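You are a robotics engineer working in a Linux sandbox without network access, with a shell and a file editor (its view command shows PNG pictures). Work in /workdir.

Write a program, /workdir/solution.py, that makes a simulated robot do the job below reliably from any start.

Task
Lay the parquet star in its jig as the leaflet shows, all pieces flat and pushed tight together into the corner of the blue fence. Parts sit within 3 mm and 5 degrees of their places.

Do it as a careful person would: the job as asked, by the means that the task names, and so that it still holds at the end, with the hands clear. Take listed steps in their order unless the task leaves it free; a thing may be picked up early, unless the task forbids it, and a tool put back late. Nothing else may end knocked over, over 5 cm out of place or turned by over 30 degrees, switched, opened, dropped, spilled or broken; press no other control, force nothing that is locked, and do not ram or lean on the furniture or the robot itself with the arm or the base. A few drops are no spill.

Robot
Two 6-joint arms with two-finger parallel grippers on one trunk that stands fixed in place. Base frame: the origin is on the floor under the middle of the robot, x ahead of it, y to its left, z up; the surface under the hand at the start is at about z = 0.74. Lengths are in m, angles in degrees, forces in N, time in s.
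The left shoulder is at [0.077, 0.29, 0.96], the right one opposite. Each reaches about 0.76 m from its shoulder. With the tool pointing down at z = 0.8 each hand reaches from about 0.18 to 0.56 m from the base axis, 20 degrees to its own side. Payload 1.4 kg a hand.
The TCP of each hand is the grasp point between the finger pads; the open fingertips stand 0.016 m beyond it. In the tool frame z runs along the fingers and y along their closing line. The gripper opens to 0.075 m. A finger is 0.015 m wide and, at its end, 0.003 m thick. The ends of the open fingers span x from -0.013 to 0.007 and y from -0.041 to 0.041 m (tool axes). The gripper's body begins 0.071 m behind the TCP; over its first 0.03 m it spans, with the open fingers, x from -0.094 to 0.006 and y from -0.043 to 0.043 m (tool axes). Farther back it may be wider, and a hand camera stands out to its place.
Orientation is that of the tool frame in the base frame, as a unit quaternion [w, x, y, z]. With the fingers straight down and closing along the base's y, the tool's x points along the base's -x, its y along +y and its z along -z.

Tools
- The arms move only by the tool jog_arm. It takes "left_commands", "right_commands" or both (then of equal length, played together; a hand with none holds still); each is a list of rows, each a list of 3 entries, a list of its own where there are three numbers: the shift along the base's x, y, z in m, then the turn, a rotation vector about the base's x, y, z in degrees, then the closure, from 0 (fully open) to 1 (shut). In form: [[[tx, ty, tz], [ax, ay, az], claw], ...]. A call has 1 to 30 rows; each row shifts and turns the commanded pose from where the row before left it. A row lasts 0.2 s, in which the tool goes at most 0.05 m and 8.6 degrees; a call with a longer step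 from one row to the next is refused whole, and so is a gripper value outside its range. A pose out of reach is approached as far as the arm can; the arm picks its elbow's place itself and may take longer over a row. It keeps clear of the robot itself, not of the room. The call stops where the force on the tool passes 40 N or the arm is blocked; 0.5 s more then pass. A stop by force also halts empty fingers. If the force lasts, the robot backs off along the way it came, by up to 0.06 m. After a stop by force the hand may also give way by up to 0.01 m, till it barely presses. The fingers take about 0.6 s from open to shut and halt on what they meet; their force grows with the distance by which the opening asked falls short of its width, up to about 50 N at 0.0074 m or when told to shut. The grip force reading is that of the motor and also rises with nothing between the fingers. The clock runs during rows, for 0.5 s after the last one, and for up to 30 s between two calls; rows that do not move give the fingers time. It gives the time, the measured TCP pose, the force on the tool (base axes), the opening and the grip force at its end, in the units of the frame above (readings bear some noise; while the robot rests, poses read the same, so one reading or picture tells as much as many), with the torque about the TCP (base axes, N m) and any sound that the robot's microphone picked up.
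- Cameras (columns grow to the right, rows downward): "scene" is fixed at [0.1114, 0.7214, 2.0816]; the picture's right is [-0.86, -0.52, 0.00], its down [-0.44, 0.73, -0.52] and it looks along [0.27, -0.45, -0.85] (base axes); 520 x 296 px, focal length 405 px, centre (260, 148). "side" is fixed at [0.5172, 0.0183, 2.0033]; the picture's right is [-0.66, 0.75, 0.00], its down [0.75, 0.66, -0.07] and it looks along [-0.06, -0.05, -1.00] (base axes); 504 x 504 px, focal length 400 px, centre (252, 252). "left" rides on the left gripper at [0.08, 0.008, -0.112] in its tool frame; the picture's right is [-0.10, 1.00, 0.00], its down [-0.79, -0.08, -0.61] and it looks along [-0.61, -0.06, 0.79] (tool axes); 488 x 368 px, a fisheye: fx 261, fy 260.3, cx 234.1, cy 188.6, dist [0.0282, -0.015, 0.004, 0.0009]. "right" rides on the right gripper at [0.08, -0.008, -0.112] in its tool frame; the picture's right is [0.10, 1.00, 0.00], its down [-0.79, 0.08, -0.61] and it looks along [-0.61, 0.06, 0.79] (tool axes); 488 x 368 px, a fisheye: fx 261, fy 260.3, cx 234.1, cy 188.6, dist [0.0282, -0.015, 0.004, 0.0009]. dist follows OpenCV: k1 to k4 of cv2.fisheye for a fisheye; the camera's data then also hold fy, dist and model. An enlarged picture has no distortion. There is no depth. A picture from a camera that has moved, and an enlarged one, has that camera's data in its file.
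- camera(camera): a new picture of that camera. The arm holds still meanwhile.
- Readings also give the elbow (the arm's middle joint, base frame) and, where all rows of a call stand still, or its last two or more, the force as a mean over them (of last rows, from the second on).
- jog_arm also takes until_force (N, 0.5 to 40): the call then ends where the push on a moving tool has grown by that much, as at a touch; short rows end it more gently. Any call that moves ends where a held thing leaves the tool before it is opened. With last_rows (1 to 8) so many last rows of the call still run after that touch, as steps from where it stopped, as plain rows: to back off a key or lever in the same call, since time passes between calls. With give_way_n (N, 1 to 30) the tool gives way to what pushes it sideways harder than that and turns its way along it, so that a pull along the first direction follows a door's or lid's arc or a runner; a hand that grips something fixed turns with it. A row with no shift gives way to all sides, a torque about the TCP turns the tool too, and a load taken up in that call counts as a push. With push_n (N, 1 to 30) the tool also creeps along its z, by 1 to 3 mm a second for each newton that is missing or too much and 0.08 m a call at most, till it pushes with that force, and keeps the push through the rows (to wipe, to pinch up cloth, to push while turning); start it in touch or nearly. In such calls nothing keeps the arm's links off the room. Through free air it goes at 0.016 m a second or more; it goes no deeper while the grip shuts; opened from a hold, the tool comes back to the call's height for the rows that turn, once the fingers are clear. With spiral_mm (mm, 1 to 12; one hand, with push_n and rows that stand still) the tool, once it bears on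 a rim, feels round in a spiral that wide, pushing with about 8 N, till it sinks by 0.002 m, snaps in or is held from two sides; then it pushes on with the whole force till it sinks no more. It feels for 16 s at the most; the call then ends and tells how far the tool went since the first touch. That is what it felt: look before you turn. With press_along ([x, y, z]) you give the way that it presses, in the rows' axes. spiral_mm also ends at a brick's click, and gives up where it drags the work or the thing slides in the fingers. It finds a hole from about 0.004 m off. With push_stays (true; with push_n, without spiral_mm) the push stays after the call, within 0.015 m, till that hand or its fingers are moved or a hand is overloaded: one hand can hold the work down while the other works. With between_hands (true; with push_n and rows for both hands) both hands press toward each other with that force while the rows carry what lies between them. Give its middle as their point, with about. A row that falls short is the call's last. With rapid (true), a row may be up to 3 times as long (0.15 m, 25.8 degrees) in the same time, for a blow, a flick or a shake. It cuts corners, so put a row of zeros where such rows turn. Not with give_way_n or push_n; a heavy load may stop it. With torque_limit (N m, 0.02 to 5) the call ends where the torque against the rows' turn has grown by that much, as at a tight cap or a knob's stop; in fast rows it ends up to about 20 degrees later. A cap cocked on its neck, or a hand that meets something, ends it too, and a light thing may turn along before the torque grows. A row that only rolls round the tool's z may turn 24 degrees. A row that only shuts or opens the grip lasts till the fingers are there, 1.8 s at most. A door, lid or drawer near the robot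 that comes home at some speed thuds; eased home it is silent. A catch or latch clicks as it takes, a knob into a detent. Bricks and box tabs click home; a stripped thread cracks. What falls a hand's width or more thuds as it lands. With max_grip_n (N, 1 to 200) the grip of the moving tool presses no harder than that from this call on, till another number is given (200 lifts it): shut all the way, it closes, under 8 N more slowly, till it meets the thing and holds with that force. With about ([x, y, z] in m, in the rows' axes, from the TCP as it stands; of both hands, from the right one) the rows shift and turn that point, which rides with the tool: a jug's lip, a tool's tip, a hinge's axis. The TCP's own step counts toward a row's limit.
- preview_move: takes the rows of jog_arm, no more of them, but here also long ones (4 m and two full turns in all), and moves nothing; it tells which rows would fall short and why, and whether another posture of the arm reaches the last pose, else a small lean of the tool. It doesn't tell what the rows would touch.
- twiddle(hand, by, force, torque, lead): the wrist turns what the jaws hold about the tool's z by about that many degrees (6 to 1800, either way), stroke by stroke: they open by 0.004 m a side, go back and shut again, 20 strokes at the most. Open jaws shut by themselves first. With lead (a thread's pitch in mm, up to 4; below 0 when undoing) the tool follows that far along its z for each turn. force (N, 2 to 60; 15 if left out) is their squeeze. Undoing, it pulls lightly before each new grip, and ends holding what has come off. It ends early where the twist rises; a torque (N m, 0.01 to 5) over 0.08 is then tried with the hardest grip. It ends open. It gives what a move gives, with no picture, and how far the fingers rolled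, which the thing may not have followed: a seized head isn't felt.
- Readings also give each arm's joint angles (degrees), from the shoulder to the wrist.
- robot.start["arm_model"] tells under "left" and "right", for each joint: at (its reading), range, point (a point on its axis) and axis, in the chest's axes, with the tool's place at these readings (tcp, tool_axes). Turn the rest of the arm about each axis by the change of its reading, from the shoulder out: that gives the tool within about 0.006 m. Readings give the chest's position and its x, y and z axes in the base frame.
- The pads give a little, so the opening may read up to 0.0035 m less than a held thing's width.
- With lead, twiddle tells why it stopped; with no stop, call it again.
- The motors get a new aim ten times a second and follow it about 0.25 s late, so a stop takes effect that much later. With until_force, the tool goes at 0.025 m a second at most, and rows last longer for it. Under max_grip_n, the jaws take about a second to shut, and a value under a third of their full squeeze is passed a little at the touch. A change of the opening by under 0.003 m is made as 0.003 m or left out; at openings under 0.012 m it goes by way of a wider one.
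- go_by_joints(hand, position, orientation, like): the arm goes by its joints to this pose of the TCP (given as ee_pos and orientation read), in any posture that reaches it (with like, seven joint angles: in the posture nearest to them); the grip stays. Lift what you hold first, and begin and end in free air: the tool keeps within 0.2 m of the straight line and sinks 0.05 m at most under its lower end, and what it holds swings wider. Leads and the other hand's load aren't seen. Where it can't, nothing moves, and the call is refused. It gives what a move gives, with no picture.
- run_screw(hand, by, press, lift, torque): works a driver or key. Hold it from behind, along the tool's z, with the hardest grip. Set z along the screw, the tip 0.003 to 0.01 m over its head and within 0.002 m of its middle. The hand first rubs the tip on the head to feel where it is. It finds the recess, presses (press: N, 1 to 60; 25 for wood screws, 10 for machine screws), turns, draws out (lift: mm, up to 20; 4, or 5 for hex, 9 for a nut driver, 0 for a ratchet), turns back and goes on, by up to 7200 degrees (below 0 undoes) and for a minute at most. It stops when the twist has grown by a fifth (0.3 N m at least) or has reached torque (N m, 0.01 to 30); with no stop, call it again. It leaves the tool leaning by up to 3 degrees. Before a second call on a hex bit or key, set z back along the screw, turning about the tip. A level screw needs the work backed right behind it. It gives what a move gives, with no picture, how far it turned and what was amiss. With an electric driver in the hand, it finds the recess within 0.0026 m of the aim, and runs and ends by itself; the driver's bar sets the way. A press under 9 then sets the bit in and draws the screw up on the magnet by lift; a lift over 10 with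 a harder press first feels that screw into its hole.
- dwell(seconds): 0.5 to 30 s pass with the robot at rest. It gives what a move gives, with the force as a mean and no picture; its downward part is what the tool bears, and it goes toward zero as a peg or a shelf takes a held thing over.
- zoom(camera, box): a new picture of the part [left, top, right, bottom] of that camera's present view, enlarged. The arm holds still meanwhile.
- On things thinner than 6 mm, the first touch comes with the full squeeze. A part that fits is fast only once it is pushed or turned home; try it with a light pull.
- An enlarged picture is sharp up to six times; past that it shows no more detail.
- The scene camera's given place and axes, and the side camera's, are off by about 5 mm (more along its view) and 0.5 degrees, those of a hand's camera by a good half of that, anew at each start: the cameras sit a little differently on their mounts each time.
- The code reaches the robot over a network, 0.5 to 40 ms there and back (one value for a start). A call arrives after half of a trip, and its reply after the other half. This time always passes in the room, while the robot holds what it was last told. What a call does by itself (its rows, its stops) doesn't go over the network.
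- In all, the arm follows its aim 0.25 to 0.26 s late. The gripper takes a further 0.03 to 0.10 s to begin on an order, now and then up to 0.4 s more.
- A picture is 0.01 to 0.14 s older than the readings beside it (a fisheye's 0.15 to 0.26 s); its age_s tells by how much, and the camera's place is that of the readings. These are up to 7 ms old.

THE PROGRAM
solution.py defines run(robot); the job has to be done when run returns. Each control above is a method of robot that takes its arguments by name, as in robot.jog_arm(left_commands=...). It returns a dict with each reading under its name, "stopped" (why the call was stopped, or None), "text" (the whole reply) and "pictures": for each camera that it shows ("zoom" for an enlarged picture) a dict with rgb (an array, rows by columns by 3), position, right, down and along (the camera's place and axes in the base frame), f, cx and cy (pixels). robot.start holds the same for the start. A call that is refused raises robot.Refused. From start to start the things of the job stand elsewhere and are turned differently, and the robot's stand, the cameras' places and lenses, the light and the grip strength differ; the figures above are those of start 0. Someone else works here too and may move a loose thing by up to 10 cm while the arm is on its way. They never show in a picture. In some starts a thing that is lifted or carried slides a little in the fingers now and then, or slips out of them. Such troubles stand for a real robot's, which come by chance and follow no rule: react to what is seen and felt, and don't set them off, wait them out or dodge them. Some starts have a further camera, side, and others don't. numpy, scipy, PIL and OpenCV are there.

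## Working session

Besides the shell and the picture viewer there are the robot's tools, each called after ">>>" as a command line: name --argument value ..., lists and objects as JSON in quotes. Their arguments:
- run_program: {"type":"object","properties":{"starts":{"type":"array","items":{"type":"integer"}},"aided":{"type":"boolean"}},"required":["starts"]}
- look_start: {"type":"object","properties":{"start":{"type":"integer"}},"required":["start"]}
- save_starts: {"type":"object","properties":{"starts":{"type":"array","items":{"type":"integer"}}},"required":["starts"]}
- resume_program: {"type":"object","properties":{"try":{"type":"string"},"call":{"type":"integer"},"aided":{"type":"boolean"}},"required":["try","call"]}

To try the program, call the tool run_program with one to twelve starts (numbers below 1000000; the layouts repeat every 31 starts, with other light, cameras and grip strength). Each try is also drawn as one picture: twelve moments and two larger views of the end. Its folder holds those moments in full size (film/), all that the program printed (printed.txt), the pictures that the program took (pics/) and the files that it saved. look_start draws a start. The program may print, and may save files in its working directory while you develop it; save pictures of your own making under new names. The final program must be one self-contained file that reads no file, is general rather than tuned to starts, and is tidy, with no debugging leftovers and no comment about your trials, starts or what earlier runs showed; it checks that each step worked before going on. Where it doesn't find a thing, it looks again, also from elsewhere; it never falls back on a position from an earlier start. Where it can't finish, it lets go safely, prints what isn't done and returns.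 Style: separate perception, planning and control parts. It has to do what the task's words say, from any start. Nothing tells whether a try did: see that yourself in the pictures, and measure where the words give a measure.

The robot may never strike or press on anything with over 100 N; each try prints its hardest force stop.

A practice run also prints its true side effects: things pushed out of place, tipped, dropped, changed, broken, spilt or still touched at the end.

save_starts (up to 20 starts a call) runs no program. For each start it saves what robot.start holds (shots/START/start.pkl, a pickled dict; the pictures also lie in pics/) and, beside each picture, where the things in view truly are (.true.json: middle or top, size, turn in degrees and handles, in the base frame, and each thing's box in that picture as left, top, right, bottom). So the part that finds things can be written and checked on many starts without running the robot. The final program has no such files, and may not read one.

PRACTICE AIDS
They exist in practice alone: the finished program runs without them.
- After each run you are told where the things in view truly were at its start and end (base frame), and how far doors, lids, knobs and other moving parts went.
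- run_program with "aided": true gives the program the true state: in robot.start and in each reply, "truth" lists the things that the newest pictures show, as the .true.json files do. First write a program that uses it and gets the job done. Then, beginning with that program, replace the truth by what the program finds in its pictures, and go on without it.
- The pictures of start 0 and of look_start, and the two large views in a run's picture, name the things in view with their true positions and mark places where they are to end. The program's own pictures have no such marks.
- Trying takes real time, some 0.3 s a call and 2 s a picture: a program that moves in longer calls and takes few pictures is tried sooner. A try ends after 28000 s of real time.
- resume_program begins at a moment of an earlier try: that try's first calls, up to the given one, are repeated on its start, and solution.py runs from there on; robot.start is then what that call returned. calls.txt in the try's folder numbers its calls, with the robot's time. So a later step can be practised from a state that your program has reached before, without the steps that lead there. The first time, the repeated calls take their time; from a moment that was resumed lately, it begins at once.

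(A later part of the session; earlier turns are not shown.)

```bash
cd /workdir; cat src/a_geometry.py src/b_robot.py
```

```text
"""Lays the parquet star in its jig.

The hand cameras find the jig and the twenty pieces and calibrate the arms on the way. Each piece
is then carried to just short of its place, in the leaflet's order, and pushed home with the
fingertips. Every step is looked at afterwards and repeated if it did not work.

Parts: geometry, the robot's shape, perception, planning, control, and the job itself.
"""
import itertools
import os
from collections import Counter
from dataclasses import dataclass

os.environ.setdefault("OPENBLAS_NUM_THREADS", "1")

import cv2
import numpy as np
from scipy import sparse

cv2.setNumThreads(1)

# ======================================================================================
# Geometry: frames, polygons, the pieces and the pattern
# ======================================================================================

MM = 1e-3
DEG = np.pi / 180

TABLE = 0.74
BOARD = TABLE + 12 * MM
THICKNESS = 19 * MM
SIDE = 55 * MM
SLANT = SIDE / np.sqrt(2)
BORDER = 28 * MM
FIELD = 2 * SIDE + 2 * SLANT
PANEL = FIELD + 2 * BORDER
PLAY = 0.2 * MM
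BOARD_REACH = 265 * MM
FENCE_WIDTH = 19 * MM
FENCE_HEIGHT = 10 * MM


def turn(axis, angle):
    """Rotation matrices about a coordinate axis, for one angle or an array of them."""
    angle = np.asarray(angle, float)
    i, j = (axis + 1) % 3, (axis + 2) % 3
    out = np.zeros(angle.shape + (3, 3))
    out[..., axis, axis] = 1
    out[..., i, i] = out[..., j, j] = np.cos(angle)
    out[..., j, i] = np.sin(angle)
    out[..., i, j] = -out[..., j, i]
    return out


def frame(position=(0, 0, 0), rotation=np.eye(3)):
    position, rotation = np.asarray(position, float), np.asarray(rotation, float)
    out = np.zeros(np.broadcast_shapes(position.shape[:-1], rotation.shape[:-2]) + (4, 4))
    out[..., :3, :3], out[..., :3, 3], out[..., 3, 3] = rotation, position, 1
    return out


def inverse(frames):
    back = frames[..., :3, :3].swapaxes(-1, -2)
    return frame(-(back @ frames[..., :3, 3:])[..., 0], back)


def apply(frames, points):
    return points @ frames[..., :3, :3].swapaxes(-1, -2) + frames[..., None, :3, 3]


def nudge(twist):
    """The frames that are shifted by the first three numbers and turned a little by the others."""
    return frame(twist[..., :3], turn(0, twist[..., 3]) @ turn(1, twist[..., 4]) @ turn(2, twist[..., 5]))


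def rotation_vector(rotation):
    spin = (rotation - rotation.T)[[2, 0, 1], [1, 2, 0]] / 2
    sine = np.linalg.norm(spin)
    return spin * np.arctan2(sine, (np.trace(rotation) - 1) / 2) / max(sine, 1e-12)


def lying(pose, level):
    """The frame of something that lies at pose (x, y, yaw) on a surface at this level."""
    pose = np.asarray(pose, float)
    out = frame(rotation=turn(2, pose[..., 2]))
    out[..., :2, 3], out[..., 2, 3] = pose[..., :2], level
    return out


def flat_pose(frames):
    yaw = np.arctan2(frames[..., 1, 0], frames[..., 0, 0])
    return np.concatenate([frames[..., :2, 3], yaw[..., None]], -1)


def wrap(angle, period=2 * np.pi):
    return (angle + period / 2) % period - period / 2


def direction(angle):
    return np.stack([np.cos(angle), np.sin(angle)], -1)


def bearing(vector):
    return np.arctan2(vector[..., 1], vector[..., 0])


def length(vector):
    return np.sqrt((vector * vector).sum(-1))


def cross(a, b):
    return a[..., 0] * b[..., 1] - a[..., 1] * b[..., 0]


def rotated(points, angle):
    cos, sin = np.cos(angle), np.sin(angle)
    x, y = points[..., 0], points[..., 1]
    return np.stack([cos * x - sin * y, sin * x + cos * y], -1)


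def placed(points, pose):
    """Plane points of a thing's own frame, seen from the frame in which it lies at pose."""
    pose = np.asarray(pose, float)
    return rotated(points, pose[..., None, 2]) + pose[..., None, :2]


def compose(outer, inner):
    inner = np.asarray(inner, float)
    return np.concatenate([rotated(inner[..., :2], outer[2]) + outer[:2], inner[..., 2:] + outer[2]], -1)


def relative(outer, pose):
    pose = np.asarray(pose, float)
    return np.concatenate([rotated(pose[..., :2] - outer[:2], -outer[2]), pose[..., 2:] - outer[2]], -1)


def box(x0, x1, y0, y1):
    return np.array([(x0, y0), (x1, y0), (x1, y1), (x0, y1)], float)


def normals(polygon):
    """Outward normals of an anticlockwise polygon; side i runs from corner i to the next."""
    sides = np.roll(polygon, -1, -2) - polygon
    return sides[..., ::-1] * (1, -1) / length(sides)[..., None]


def outside(points, polygon):
    """How far points lie outside a convex polygon's farthest side line; negative inside."""
    across = normals(polygon)
    return (points @ across.T - (across * polygon).sum(1)).max(-1)


def gap(a, b):
    """The widest gap between convex polygons along one of their normals; negative on overlap."""
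    def one_way(p, q):
        across = normals(p)
        return ((q @ across.swapaxes(-1, -2)).min(-2) - (across * p).sum(-1)).max(-1)
    return np.maximum(one_way(a, b), one_way(b, a))


def least_gap(polygons, others, far=40 * MM):
    """For each quadrilateral its gap to the nearest of the others, up to `far`."""
    flat = polygons.reshape(-1, 4, 2)
    middles = flat.mean(1)
    sizes = length(flat - middles[:, None]).max(1)
    gaps = np.full(len(flat), far)
    for other in others:
        close = outside(middles, other) < gaps + sizes
        gaps[close] = np.minimum(gaps[close], gap(flat[close], other))
    return gaps.reshape(polygons.shape[:-2])


def inset(polygon, by):
    after = normals(polygon)
    before = np.roll(after, 1, 0)
    return polygon - by * (after + before) / (1 + (after * before).sum(1))[:, None]


def along(path, step):
    """Evenly spread points on a polyline, with their tangents and the lengths of their legs."""
    points, tangents, legs = [], [], []
    for start, end in zip(path, path[1:]):
        leg = length(end - start)
        count = max(int(leg > MM), round(leg / step))
        points += list(start + np.outer((np.arange(count) + 0.5) / count, end - start))
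        tangents += [(end - start) / leg] * count
        legs += [leg] * count
    return np.array(points), np.array(tangents), np.array(legs)


def closed(polygon):
    return np.vstack([polygon, polygon[:1]])


def raised(points, z):
    return np.concatenate([points, np.broadcast_to(z, points.shape[:-1])[..., None]], -1)


def prism_planes(polygon, low, high):
    """The six planes (normal, -offset) that bound a prism over a quadrilateral."""
    across = normals(polygon)
    walls = np.c_[across, np.zeros(4), -(across * polygon).sum(1)]
    return np.vstack([walls, (0, 0, 1, -high), (0, 0, -1, low)])


class Shape:
    """A rigid thing made of prisms. The last ones, all equally high, show its colour on top.

    A colour is (brightness, red against green, yellow against blue) in logarithms, with the
    table as zero.
    """

    def __init__(self, name, prisms, colour, period, step=4 * MM):
        self.name, self.colour, self.period = name, np.array(colour, np.float32), period
        self.outline, _, self.height = prisms[-1]
        self.planes = np.array([prism_planes(*prism) for prism in prisms])
        self.radius = max(length(polygon).max() for polygon, _, _ in prisms)
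        self.area = cross(self.outline, np.roll(self.outline, -1, 0)).sum() / 2
        edges = [along(raised(closed(polygon), z), step) for polygon, *heights in prisms for z in heights]
        self.edge_points, self.edge_tangents, legs = map(np.concatenate, zip(*edges))
        self.edge_weights = (2 + legs / (60 * MM)) * step / legs
        tops = [polygon for polygon, _, high in prisms if high == self.height]
        rims = [along(closed(polygon), 2 * step) for polygon in tops]
        self.rim, tangents, legs = map(np.concatenate, zip(*rims))
        self.rim_bearings, self.rim_weights = bearing(tangents) + np.pi / 2, 1 + 80 * MM / legs
        core = np.vstack([along(closed(inset(polygon, 4 * MM)), 3 * step)[0] for polygon in tops])
        self.core = core[np.min([outside(core, polygon) for polygon in tops], 0) < -3.9 * MM]


def piece_shape(name, corners, colour, period, step=4 * MM):
    return Shape(name, [(inset(np.array(corners), PLAY), 0, THICKNESS)], colour, period, step)


LONG, SHORT = SIDE * direction(np.pi / 8)
RHOMB = [(LONG, 0), (0, SHORT), (-LONG, 0), (0, -SHORT)]
MAPLE = piece_shape("maple diamond", RHOMB, (0.0, 0.25, 0.52), np.pi)
WALNUT = piece_shape("walnut diamond", RHOMB, (-1.03, 0.59, 0.54), np.pi)
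SQUARE = piece_shape("oak square", box(-SIDE / 2, SIDE / 2, -SIDE / 2, SIDE / 2), (-0.36, 0.6, 1.12), np.pi / 2)
APEX = 2 * SLANT / 3 - PLAY
TRIANGLE = piece_shape("cherry triangle", [(-SLANT, -SLANT / 3), (SLANT, -SLANT / 3), (PLAY, APEX), (-PLAY, APEX)],
                       (-0.76, 1.5, 1.09), 2 * np.pi)
STRIP = piece_shape("ash strip", [(-PANEL / 2, -BORDER / 2), (PANEL / 2, -BORDER / 2), (FIELD / 2, BORDER / 2),
                                  (-FIELD / 2, BORDER / 2)], (-0.52, 0.13, 0.13), 2 * np.pi, 6 * MM)
PIECE_SHAPES = (MAPLE, WALNUT, SQUARE, TRIANGLE, STRIP)
PIECES_PER_SHAPE = 4
HALF_TURN = np.array([0, 0, np.pi])

# The jig's frame has its origin in the fence's inner corner; the board lies toward -x and -y.
BOARD_OUTLINE = box(-BOARD_REACH, FENCE_WIDTH, -BOARD_REACH, FENCE_WIDTH)
FENCES = (box(0, FENCE_WIDTH, -BOARD_REACH, FENCE_WIDTH), box(-BOARD_REACH, 0, 0, FENCE_WIDTH))
JIG = Shape("jig", [(BOARD_OUTLINE, 0, BOARD - TABLE)]
            + [(fence, BOARD - TABLE, BOARD - TABLE + FENCE_HEIGHT) for fence in FENCES],
            (-0.75, -0.8, -0.97), 2 * np.pi, 8 * MM)

# The leaflet leans away from the robot; its frame is at the middle of its lower edge.
LEAFLET_WIDTH, LEAFLET_HEIGHT, LEAFLET_SLOPE = 0.42, 0.297, 60 * DEG


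class Slot:
    """A piece's place in the pattern, given by its bearing from the star's middle."""

    def __init__(self, shape, degrees, leeway=0.0):
        angle = degrees * DEG
        distance, yaw = {STRIP: ((FIELD + BORDER) / 2, angle + np.pi / 2),
                         TRIANGLE: (FIELD / 2 - SLANT / 3, angle + np.pi / 2),
                         SQUARE: ((FIELD - SIDE) / np.sqrt(2), 0)}.get(shape, (LONG, angle))
        self.shape, self.leeway = shape, leeway
        self.pose = np.r_[(distance * direction(angle) - PANEL / 2) * (1 - PLAY / BORDER), yaw]


# The leaflet's order. The left triangle is left a little out until the two diamonds after it are
# in, since the second of them slides in between it and the first.
SLOTS = [Slot(STRIP, 0), Slot(STRIP, 90),
         Slot(SQUARE, 45), Slot(TRIANGLE, 0), Slot(TRIANGLE, 90, leeway=12 * MM),
         Slot(MAPLE, 22.5), Slot(WALNUT, 67.5),
         Slot(MAPLE, 112.5), Slot(WALNUT, -22.5),
         Slot(SQUARE, -45), Slot(SQUARE, 135),
         Slot(WALNUT, 157.5), Slot(MAPLE, -67.5),
         Slot(MAPLE, -157.5), Slot(WALNUT, -112.5),
         Slot(SQUARE, -135), Slot(TRIANGLE, -90), Slot(TRIANGLE, 180),
         Slot(STRIP, -90), Slot(STRIP, 180)]
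from a_geometry import *

# ======================================================================================
# The robot's shape: arm kinematics and the gripper
# ======================================================================================

HANDS = {"left": 1, "right": -1}
SHOULDER_OFFSET, UPPER_ARM, FOREARM, WRIST = 0.02, 0.264, 0.2523, 0.0739
ELBOW_STRAIGHT = 13.76 * DEG
WRIST_TO_TCP = np.array([0.044, 0, 0.1663])
JOINT_LOW = np.array([-120, -80, 30, -83, 8, -112]) * DEG
JOINT_HIGH = np.array([120, 110, 168, 83, 172, 112]) * DEG

# The robot keeps two balls (x, y, z, radius) that ride on each hand off its trunk, a box.
HAND_BALLS = np.array([(-41, 0, -72, 151), (125, 0, -118, 67)]) * MM
TRUNK_CORNER = np.array([0.1, 0.387, 0.81])
TIGHTEST_FOLD = 152 * DEG

MAX_OPENING = 75 * MM
TIP = 16 * MM
# A finger's sections from the tip back: z, x of its back, x of its camera side, thickness.
FINGER = np.array([(16, -6.5, 6, 2.3), (-11, -27, 6, 7.1), (-50, -58, 6, 24), (-70, -94, 6, 28)]) * MM
# The lines (x, y beyond the pad, z) along which the hand's camera sees a finger's outline.
FINGER_OUTLINE = [np.array(line) * MM for line in ([(5.5, 2.5, 14), (5.5, 7.1, -11), (5.5, 16, -32)],
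                                                   [(-7.2, 0, 14), (-19.9, 0, -1), (-42.4, 0, -36)],
                                                   [(5.6, 0, 15), (5.6, 2, 15)])]
# Boxes (x0, x1, y0, y1, z0, z1) round the finger rail, the motor and the camera.
GRIPPER_BOXES = np.array([(-94, 8, -52, 52, -88, -53), (-76, -12, -32, 32, -170, -88),
                          (74, 102, -22, 22, -136, -108)]) * MM


def shoulder(hand):
    return np.array([0.06, 0.3 * HANDS[hand], 0.96])


def forward(hand, joints):
    """The tool frames for these joint angles."""
    side = HANDS[hand]
    swing, lift, elbow, bend, sway, roll = np.moveaxis(joints, -1, 0)
    forearm, pitch = lift + elbow - ELBOW_STRAIGHT, lift + elbow + bend
    out = SHOULDER_OFFSET + UPPER_ARM * np.sin(lift) + FOREARM * np.sin(forearm) + WRIST * np.sin(pitch)
    up = UPPER_ARM * np.cos(lift) + FOREARM * np.cos(forearm) + WRIST * np.cos(pitch)
    wrist = shoulder(hand) + np.stack([out * np.cos(swing), -side * out * np.sin(swing), up], -1)
    rotation = turn(2, -side * swing) @ turn(1, pitch) @ turn(0, side * (np.pi / 2 - sway)) @ turn(2, -side * roll)
    return frame(wrist + rotation @ WRIST_TO_TCP, rotation)


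def backward(hand, tools):
    """The joint angles for these tool frames, elbow up. Out of reach, the elbow is straight."""
    side = HANDS[hand]
    wrist = tools[..., :3, 3] - tools[..., :3, :3] @ WRIST_TO_TCP - shoulder(hand)
    azimuth = bearing(wrist)
    local = turn(2, -azimuth) @ tools[..., :3, :3]
    pitch = np.arctan2(local[..., 0, 2], local[..., 2, 2]) % (2 * np.pi)
    local = turn(1, -pitch) @ local
    sway = np.arctan2(-local[..., 1, 2], local[..., 2, 2])
    roll = np.arctan2(-local[..., 0, 1], local[..., 0, 0])
    out = length(wrist[..., :2]) - SHOULDER_OFFSET - WRIST * np.sin(pitch)
    up = wrist[..., 2] - WRIST * np.cos(pitch)
    fold = np.arccos(np.clip((out**2 + up**2 - UPPER_ARM**2 - FOREARM**2) / (2 * UPPER_ARM * FOREARM), -1, 1))
    lift = np.arctan2(out, up) - np.arctan2(FOREARM * np.sin(fold), UPPER_ARM + FOREARM * np.cos(fold))
    elbow = fold + ELBOW_STRAIGHT
    return np.stack([-side * azimuth, lift, elbow, pitch - lift - elbow, np.pi / 2 - side * sway, -side * roll], -1)


def joint_room(joints):
    """The angle left to the nearest joint limit; negative if out of reach."""
    return np.minimum(joints - JOINT_LOW, JOINT_HIGH - joints).min(-1)


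def arm_room(hand, joints):
    """Like joint_room, but the hand also has to stay off the trunk and its own shoulder."""
    balls = abs(apply(forward(hand, joints), HAND_BALLS[:, :3]))
    off_trunk = (length(np.maximum(balls - TRUNK_CORNER, 0)) - HAND_BALLS[:, 3]).min(-1)
    return np.min([joint_room(joints), off_trunk / FOREARM, TIGHTEST_FOLD + joints[..., 1] - joints[..., 2]], 0)


def within_limits(joints):
    """The nearest joint angles in range; an arm that is too straight is drawn in along itself."""
    fold = np.maximum(JOINT_LOW[2] - joints[..., 2:3], 0)
    return np.clip(joints + fold * (0, -0.5, 1, -0.5, 0, 0), JOINT_LOW, JOINT_HIGH)


def posture(tip, heading, tilt=0.0, roll=0.0):
    """The fingertips are at tip and point down but for a tilt toward heading. At no roll the
    camera looks along the heading and the fingers close across it."""
    return np.stack(np.broadcast_arrays(*np.moveaxis(np.asarray(tip, float), -1, 0), heading, tilt, roll), -1)


def tool_frame(postures):
    rotation = turn(2, postures[..., 3]) @ turn(1, np.pi - postures[..., 4]) @ turn(2, postures[..., 5])
    return frame(postures[..., :3] - TIP * rotation[..., 2], rotation)


def upright_posture(tool):
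    """A tool frame's posture, with no roll wherever the fingers close nearly level."""
    pointing = tool[:3, 2]
    heading = bearing(tool[:3, 1]) - np.pi / 2 if abs(tool[2, 1]) < 0.15 else bearing(pointing)
    tilt = np.arctan2(pointing[:2] @ direction(heading), -pointing[2])
    rest = (turn(2, heading) @ turn(1, np.pi - tilt)).T @ tool[:3, :3]
    return posture(fingertips(tool), heading, tilt, bearing(rest[:, 0]))


def fingertips(tools):
    return tools[..., :3, 3] + TIP * tools[..., :3, 2]


def read_tool(reading, hand):
    w, *axis = reading[hand + "_orientation"]
    size = max(np.linalg.norm(axis), 1e-12)
    return frame(reading[hand + "_ee_pos"], cv2.Rodrigues(np.array(axis) / size * 2 * np.arctan2(size, w))[0])


def finger_corners(opening):
    """The corners of the fingers' sections in the tool frame, as (finger, section, corner, xyz)."""
    corners = np.array([[(back, 0, z), (front, 0, z), (front, thick, z), (back, FINGER[0, 3], z)]
                        for z, back, front, thick in FINGER])
    corners = corners + np.multiply.outer(opening, (0, 0.5, 0))[..., None, None, :]
    return np.stack([corners, corners * (1, -1, 1)], -4)


def finger_prints(postures, openings, level):
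    """Quadrilaterals round what the fingers have below a level, and whether they have any."""
    tools = tool_frame(postures)[..., None, None, :, :]
    tips, roots = np.moveaxis(apply(tools, finger_corners(openings)[..., :2, :, :]), -3, 0)
    share = np.clip((level - tips[..., 2:]) / np.maximum(roots[..., 2:] - tips[..., 2:], MM), 0, 1.6)
    points = np.concatenate([tips, tips + share * (roots - tips)], -2)
    ways = direction(postures[..., 3, None, None] + np.array([45, 135, 225, 315]) * DEG)
    extent = ways @ points[..., :2].swapaxes(-1, -2) - (points[..., None, :, 2] > level + 1e-6)
    corners = np.take_along_axis(points[..., :2], extent.argmax(-1)[..., None], -2)
    return corners + 0.1 * MM * ways, tips[..., 2].min(-1) < level


def box_points(x0, x1, y0, y1, z0, z1):
    sides = [np.linspace(a, b, 2 + int((b - a) / 0.025)) for a, b in ((x0, x1), (y0, y1), (z0, z1))]
    return np.array([p for p in itertools.product(*sides) if p[0] == x1 or p[1] in (y0, y1) or p[2] == z1])


BODY_POINTS = np.vstack([box_points(*part) for part in GRIPPER_BOXES])
HULL_POINTS = np.vstack([list(itertools.product(*part.reshape(3, 2))) for part in GRIPPER_BOXES]
                        + [finger_corners(MAX_OPENING)[:, 0].reshape(-1, 3)])


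def gripper_planes(opening, margin=2 * MM):
    """Six planes round each part of the gripper that hides things from its camera."""
    parts = [prism_planes(box(-0.1, 0.012, -0.075, 0.075), -0.2, -0.062)]
    for side, (near, far) in itertools.product((1, -1), zip(FINGER[:2], FINGER[[1, 3]])):
        slope = (far - near) / (far[0] - near[0])
        back, outer = near[1] - slope[1] * near[0], near[3] - slope[3] * near[0]
        parts.append([(0, 0, 1, -near[0]), (0, 0, -1, far[0]), (1, 0, 0, -near[2]), (0, -side, 0, opening / 2),
                      (-1, 0, slope[1], back), (0, side, -slope[3], -outer - opening / 2)])
    return np.array(parts, float) - (0, 0, 0, margin)
```

```bash
cd /workdir; cat src/c_vision.py
```

```text
from b_robot import *

# ======================================================================================
# Perception: pictures, finding shapes in them, fitting their edges
# ======================================================================================

FAINT_EDGE = 0.08
PLAN_PIXEL = 2 * MM


def hidden(points, eye, planes):
    """Which points lie behind one of the convex solids given by planes (solid, plane, 4)."""
    if not len(planes):
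        return np.zeros(len(points), bool)
    at_point = planes[..., :3] @ points.T + planes[..., 3:] + 0.3 * MM
    change = (planes[..., :3] @ eye + planes[..., 3] + 0.3 * MM)[..., None] - at_point
    crossing = -at_point / np.where(change == 0, 1e-12, change)
    enters = np.where(change < 0, crossing, 0).max(1)
    leaves = np.where(change < 0, 1, crossing).min(1)
    return (np.maximum(enters, 0) < np.minimum(leaves, 1)).any(0)


def likeness(colours, shape):
    """How much colours look like a shape's wood or paint, from 0 to 1. Light and sheen change
    brightness and saturation more than hue."""
    saturation = length(shape.colour[1:])
    red, yellow = shape.colour[1:] / saturation
    spreads = np.array([[0.4], [0.11 + 0.2 * saturation], [0.13 + 0.05 * saturation]])
    measure = np.float32([(1, 0, 0), (0, red, yellow), (0, -yellow, red)] / spreads)
    return 1 / (1 + (((colours - shape.colour) @ measure.T) ** 2).sum(-1) ** 2 / 4)


class View:
    """A picture with its lens. `camera` is where it was taken from, as far as that is known."""

    def __init__(self, picture):
        left, _, right = np.linalg.svd(np.stack([picture["right"], picture["down"], picture["along"]], 1))
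        self.reported = self.camera = frame(picture["position"], left @ right)
        self.focal = np.array([picture["f"], picture.get("fy", picture["f"])])
        self.centre = np.array([picture["cx"], picture["cy"]]) - 0.5
        self.fisheye = picture["dist"] if picture.get("model") == "fisheye" else None
        self.size = np.array(picture["rgb"].shape[1::-1])
        red, green, blue = cv2.split(np.log(picture["rgb"].astype(np.float32) + 12))
        colours = np.dstack([(red + green + blue) / 3, 2.5 * (red - green), red + green - 2 * blue])
        self.colours = cv2.GaussianBlur(colours, (0, 0), 0.7)
        self.blockers = np.zeros((0, 6, 4))

    def pixels(self, local):
        """Pixel positions of points given in the camera's frame."""
        if self.fisheye is None:
            return local[..., :2] / np.maximum(local[..., 2:], 1e-4) * self.focal + self.centre
        off_axis = length(local[..., :2]) + 1e-12
        angle = np.arctan2(off_axis, local[..., 2])
        radius = angle * np.polyval([*self.fisheye[::-1], 1], np.minimum(angle, 1.5) ** 2)
        return local[..., :2] * (radius / off_axis)[..., None] * self.focal + self.centre

    def local(self, points):
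        return apply(inverse(self.camera), points)

    def sample(self, pixels):
        grid = pixels.astype(np.float32).reshape(len(pixels), -1, 2)
        values = cv2.remap(self.colours, grid, None, cv2.INTER_LINEAR, borderMode=cv2.BORDER_REPLICATE)
        return values.reshape(pixels.shape[:-1] + (3,))

    def shows(self, local, solids=()):
        """Which points of the camera's frame are in the picture and not behind a solid."""
        pixels = self.pixels(local)
        seen = ((pixels > 4) & (pixels < self.size - 5)).all(-1) & (local[:, 2] > 0.45 * length(local))
        seen[seen] = ~hidden(local[seen], np.zeros(3), np.concatenate([self.blockers, *solids]))
        return seen

    def nearest_edges(self, pixels, across, reach):
        """For each pixel the offset of the likeliest edge along `across`, and that edge's strength."""
        offsets = np.arange(-reach - 1.5, reach + 1.6, 0.5)
        sideways = across[:, None, None, ::-1] * (1, -1) * np.array([-1.5, 0, 1.5])[:, None]
        profile = self.sample(pixels[:, None, None] + offsets[:, None, None] * across[:, None, None] + sideways).mean(2)
        step, offsets = length(profile[:, 4:] - profile[:, :-4]), offsets[3:-3]
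        before, here, after = step[:, :-2], step[:, 1:-1], step[:, 2:]
        merit = ((here >= before) & (here > after)) * np.sqrt(here) * np.exp(-(offsets / reach) ** 2)
        best = np.arange(len(step)), merit.argmax(1)
        shift = (before - after)[best] / np.minimum((before - 2 * here + after)[best], -1e-6) / 4
        return offsets[best[1]] + np.clip(shift, -0.5, 0.5), here[best] * (merit[best] > 0)


class PlanView:
    """A rectangle of a view as seen from above at one height, in which flat tops are searched."""

    def __init__(self, view, low, high, height):
        self.origin = np.asarray(low, float)
        axes = [np.arange(a, b, PLAN_PIXEL) for a, b in zip(low, high)]
        self.grid = np.stack(np.meshgrid(*axes, indexing="ij"), -1)
        local = view.local(raised(self.grid, height))
        coarse = local[1::3, 1::3]
        seen = view.shows(coarse.reshape(-1, 3)).reshape(coarse.shape[:2])
        self.seen = cv2.resize(seen.astype(np.float32), local.shape[1::-1]) > 0.8
        self.colours = cv2.GaussianBlur(view.sample(view.pixels(local)), (0, 0), 0.6)
        down, right = np.gradient(self.colours, axis=(0, 1))
        xx, xy, yy = (down * down).sum(2), (down * right).sum(2), (right * right).sum(2)
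        grain = np.dstack([xx - yy, 2 * xy]) * (self.seen / (xx + yy + FAINT_EDGE**2))[..., None]
        self.grain = cv2.GaussianBlur(grain, (0, 0), 0.8).reshape(-1, 2)

    def best_poses(self, shape, allowed, yaws, handicap=None):
        """Poses apart from each other, with the origin on an allowed pixel, at which a shape's top
        fits; the best comes first. handicap(poses) is taken off their scores."""
        width = self.seen.shape[1]
        colour = np.where(self.seen, likeness(self.colours, shape), 0.45).ravel()
        places = np.flatnonzero(allowed)[:, None]
        scores = []
        for yaw in yaws:
            rim, core = (np.rint(rotated(points, yaw) / PLAN_PIXEL).astype(int) @ (width, 1)
                         for points in (shape.rim, shape.core))
            wanted = direction(2 * (shape.rim_bearings + yaw)) * shape.rim_weights[:, None] / shape.rim_weights.sum()
            wanted = wanted.astype(np.float32).ravel()
            edges = self.grain.take(places + rim, 0, mode="clip").reshape(len(places), -1) @ wanted
            scores.append(edges + 0.6 * colour.take(places + core, mode="clip").mean(1))
        scores = np.array(scores)
        poses = np.c_[self.grid.reshape(-1, 2)[places[:, 0]], np.asarray(yaws)[scores.argmax(0)]]
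        scores = scores.max(0) - (handicap(poses) if handicap else 0)
        while scores.max() > 0.55:
            pose = poses[scores.argmax()]
            yield pose
            same = outside(poses[:, :2], placed(shape.outline, pose)) < 0
            scores[same & (abs(wrap(poses[:, 2] - pose[2], np.pi)) < 20 * DEG) | (length(poses[:, :2] - pose[:2]) < 8 * MM)] = 0

    def likely_places(self, shape, free, most=1500):
        """The free pixels whose surroundings look most like the middle of such a piece."""
        colour = likeness(self.colours, shape) * (self.seen & free)
        inner = cv2.GaussianBlur(colour, (0, 0), 3)
        merit = (inner > 0.45) * (inner - 0.6 * cv2.blur(colour, (27, 27)))
        merit[::2, ::2] = merit[1::2, 1::2] = 0
        return merit > max(0.1, np.partition(merit.ravel(), -most)[-most])


@dataclass
class Edges:
    """Points on the edges of several bodies, each in the frame of the body that owns it."""
    points: np.ndarray
    tangents: np.ndarray
    weights: np.ndarray
    owners: np.ndarray

    @classmethod
    def visible(cls, view, shapes, frames, solids=()):
        """The edges that a view shows of shapes at these frames of the camera."""
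        solids = [*solids, *(shape.planes @ inverse(at) for shape, at in zip(shapes, frames))]
        parts = [(s.edge_points, s.edge_tangents, s.edge_weights, np.full(len(s.edge_points), i))
                 for i, s in enumerate(shapes)]
        edges = cls(*map(np.concatenate, zip(*parts)))
        return edges.select(view.shows(edges.moved(frames)[0], solids))

    def select(self, which):
        return Edges(self.points[which], self.tangents[which], self.weights[which], self.owners[which])

    def moved(self, frames):
        frames = np.asarray(frames)[self.owners]
        rotation = frames[:, :3, :3]
        return (np.einsum("nij,nj->ni", rotation, self.points) + frames[:, :3, 3],
                np.einsum("nij,nj->ni", rotation, self.tangents))

    def drawn(self, view, frames):
        """The points in the camera's frame, their pixels, and the edges' normals in the picture."""
        local, tangents = self.moved(frames)
        pixels = view.pixels(local)
        run = view.pixels(local + 1e-4 * tangents) - pixels
        return local, pixels, run[:, ::-1] * (1, -1) / (length(run)[:, None] + 1e-12)

    def support(self, view, frames):
        """For each point, how clearly the picture has an edge right there, from 0 to 1."""
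        local, pixels, across = self.drawn(view, frames)
        offset, strength = view.nearest_edges(pixels, across, 2)
        slack = 0.9 + 0.4 * MM * view.focal[0] / length(local)
        return strength**2 / (strength**2 + FAINT_EDGE**2) / (1 + (offset / slack) ** 4)

    def rate(self, view, frames):
        """The mean support of one body's edges at each of many frames."""
        count = len(self.points)
        copies = self.select(np.tile(np.arange(count), len(frames)))
        copies.owners = np.repeat(np.arange(len(frames)), count)
        return copies.support(view, frames).reshape(len(frames), count) @ self.weights / self.weights.sum()


def fit_edges(view, edges, model, mean, covariance, reaches, start=None, guide=None):
    """Updates a Gaussian estimate of parameters so that modelled edges meet those of the picture.

    model(parameters) gives the bodies' frames in the camera's frame, also for a stack of
    parameter vectors. Each round looks for edges within its reach in pixels. With `guide`, the edges are drawn to these frames instead.
    """
    state = (mean if start is None else start).copy()
    prior = np.linalg.inv(covariance)
    for reach in reaches:
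        frames = model(state)
        local, pixels, across = edges.drawn(view, frames)
        if guide is None:
            offset, strength = view.nearest_edges(pixels, across, reach)
        else:
            offset, strength = ((edges.drawn(view, guide)[1] - pixels) * across).sum(1), 1.0
        slope = np.stack([((view.pixels(local + 1e-6 * e) - pixels) * across).sum(1) for e in np.eye(3)], 1) / 1e-6
        moves = (model(state + 1e-6 * np.eye(len(state))) - frames) @ inverse(frames) / 1e-6
        twists = moves[:, :, [0, 1, 2, 2, 0, 1], [3, 3, 3, 1, 2, 0]].transpose(1, 2, 0)
        jacobian = np.einsum("ni,nik->nk", np.c_[slope, np.cross(local, slope)], twists[edges.owners])
        noise = np.hypot(0.4, 0.2 * MM * view.focal[0] / length(local)) * max(1, reach / 4)
        trust = edges.weights * strength**2 / (strength**2 + FAINT_EDGE**2) / noise**2
        step = np.zeros(len(state))
        for width in (6, 3, 2, 1.5, 1.5):
            weights = trust / (1 + ((offset - jacobian @ step) / (width * noise)) ** 2) ** 2
            information = prior + jacobian.T @ (jacobian * weights[:, None])
            step = np.linalg.solve(information, jacobian.T @ (weights * offset) + prior @ (mean - state))
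        state += step
    return state, np.linalg.inv(information)


def refine_pose(view, shape, pose, level, solids):
    """Fits a lying shape to the picture's edges near pose."""
    def model(state):
        return (inverse(view.camera) @ lying(state, level))[..., None, :, :]

    edges = Edges.visible(view, [shape], model(pose), solids)
    if len(edges.points) < 12:
        return pose
    return fit_edges(view, edges, model, pose, np.diag([5 * MM, 5 * MM, 6 * DEG]) ** 2, (4, 3))[0]


def slide_strip(view, pose, level, solids, reach):
    """Shifts a strip along its length to where its ends show best; gives how well they do."""
    edges = Edges.visible(view, [STRIP], [inverse(view.camera) @ lying(pose, level)], solids)
    ends = edges.select(abs(edges.tangents[:, 1]) > 0.5)
    if len(ends.points) < 4:
        return pose, 0.0
    poses = compose(pose, np.outer(np.arange(-reach, reach, 1.5 * MM), (1, 0, 0)))
    rates = ends.rate(view, inverse(view.camera) @ lying(poses, level))
    return poses[rates.argmax()], rates.max()


def fit_piece(view, shape, pose, level, solids):
    """Like refine_pose, but a strip may also lie farther along or the other way round."""
    pose = refine_pose(view, shape, pose, level, solids)
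    if shape is not STRIP:
        return pose
    pose, _ = max((slide_strip(view, pose + flip * HALF_TURN, level, solids, 45 * MM) for flip in (0, 1)), key=lambda fit: fit[1])
    return refine_pose(view, shape, pose, level, solids)


def appraise(view, shape, local, solids):
    """The share of a shape's top that is in view, and how well the picture bears it out there."""
    core = apply(local, raised(shape.core, shape.height))
    seen = view.shows(core, solids)
    edges = Edges.visible(view, [shape], [local], solids)
    if seen.sum() < 3 or len(edges.points) < 10:
        return 0.0, 0.0
    support = edges.support(view, [local])
    outline = np.average(support, weights=edges.weights)
    return seen.mean(), outline * np.sqrt(likeness(view.sample(view.pixels(core[seen])), shape).mean())
```

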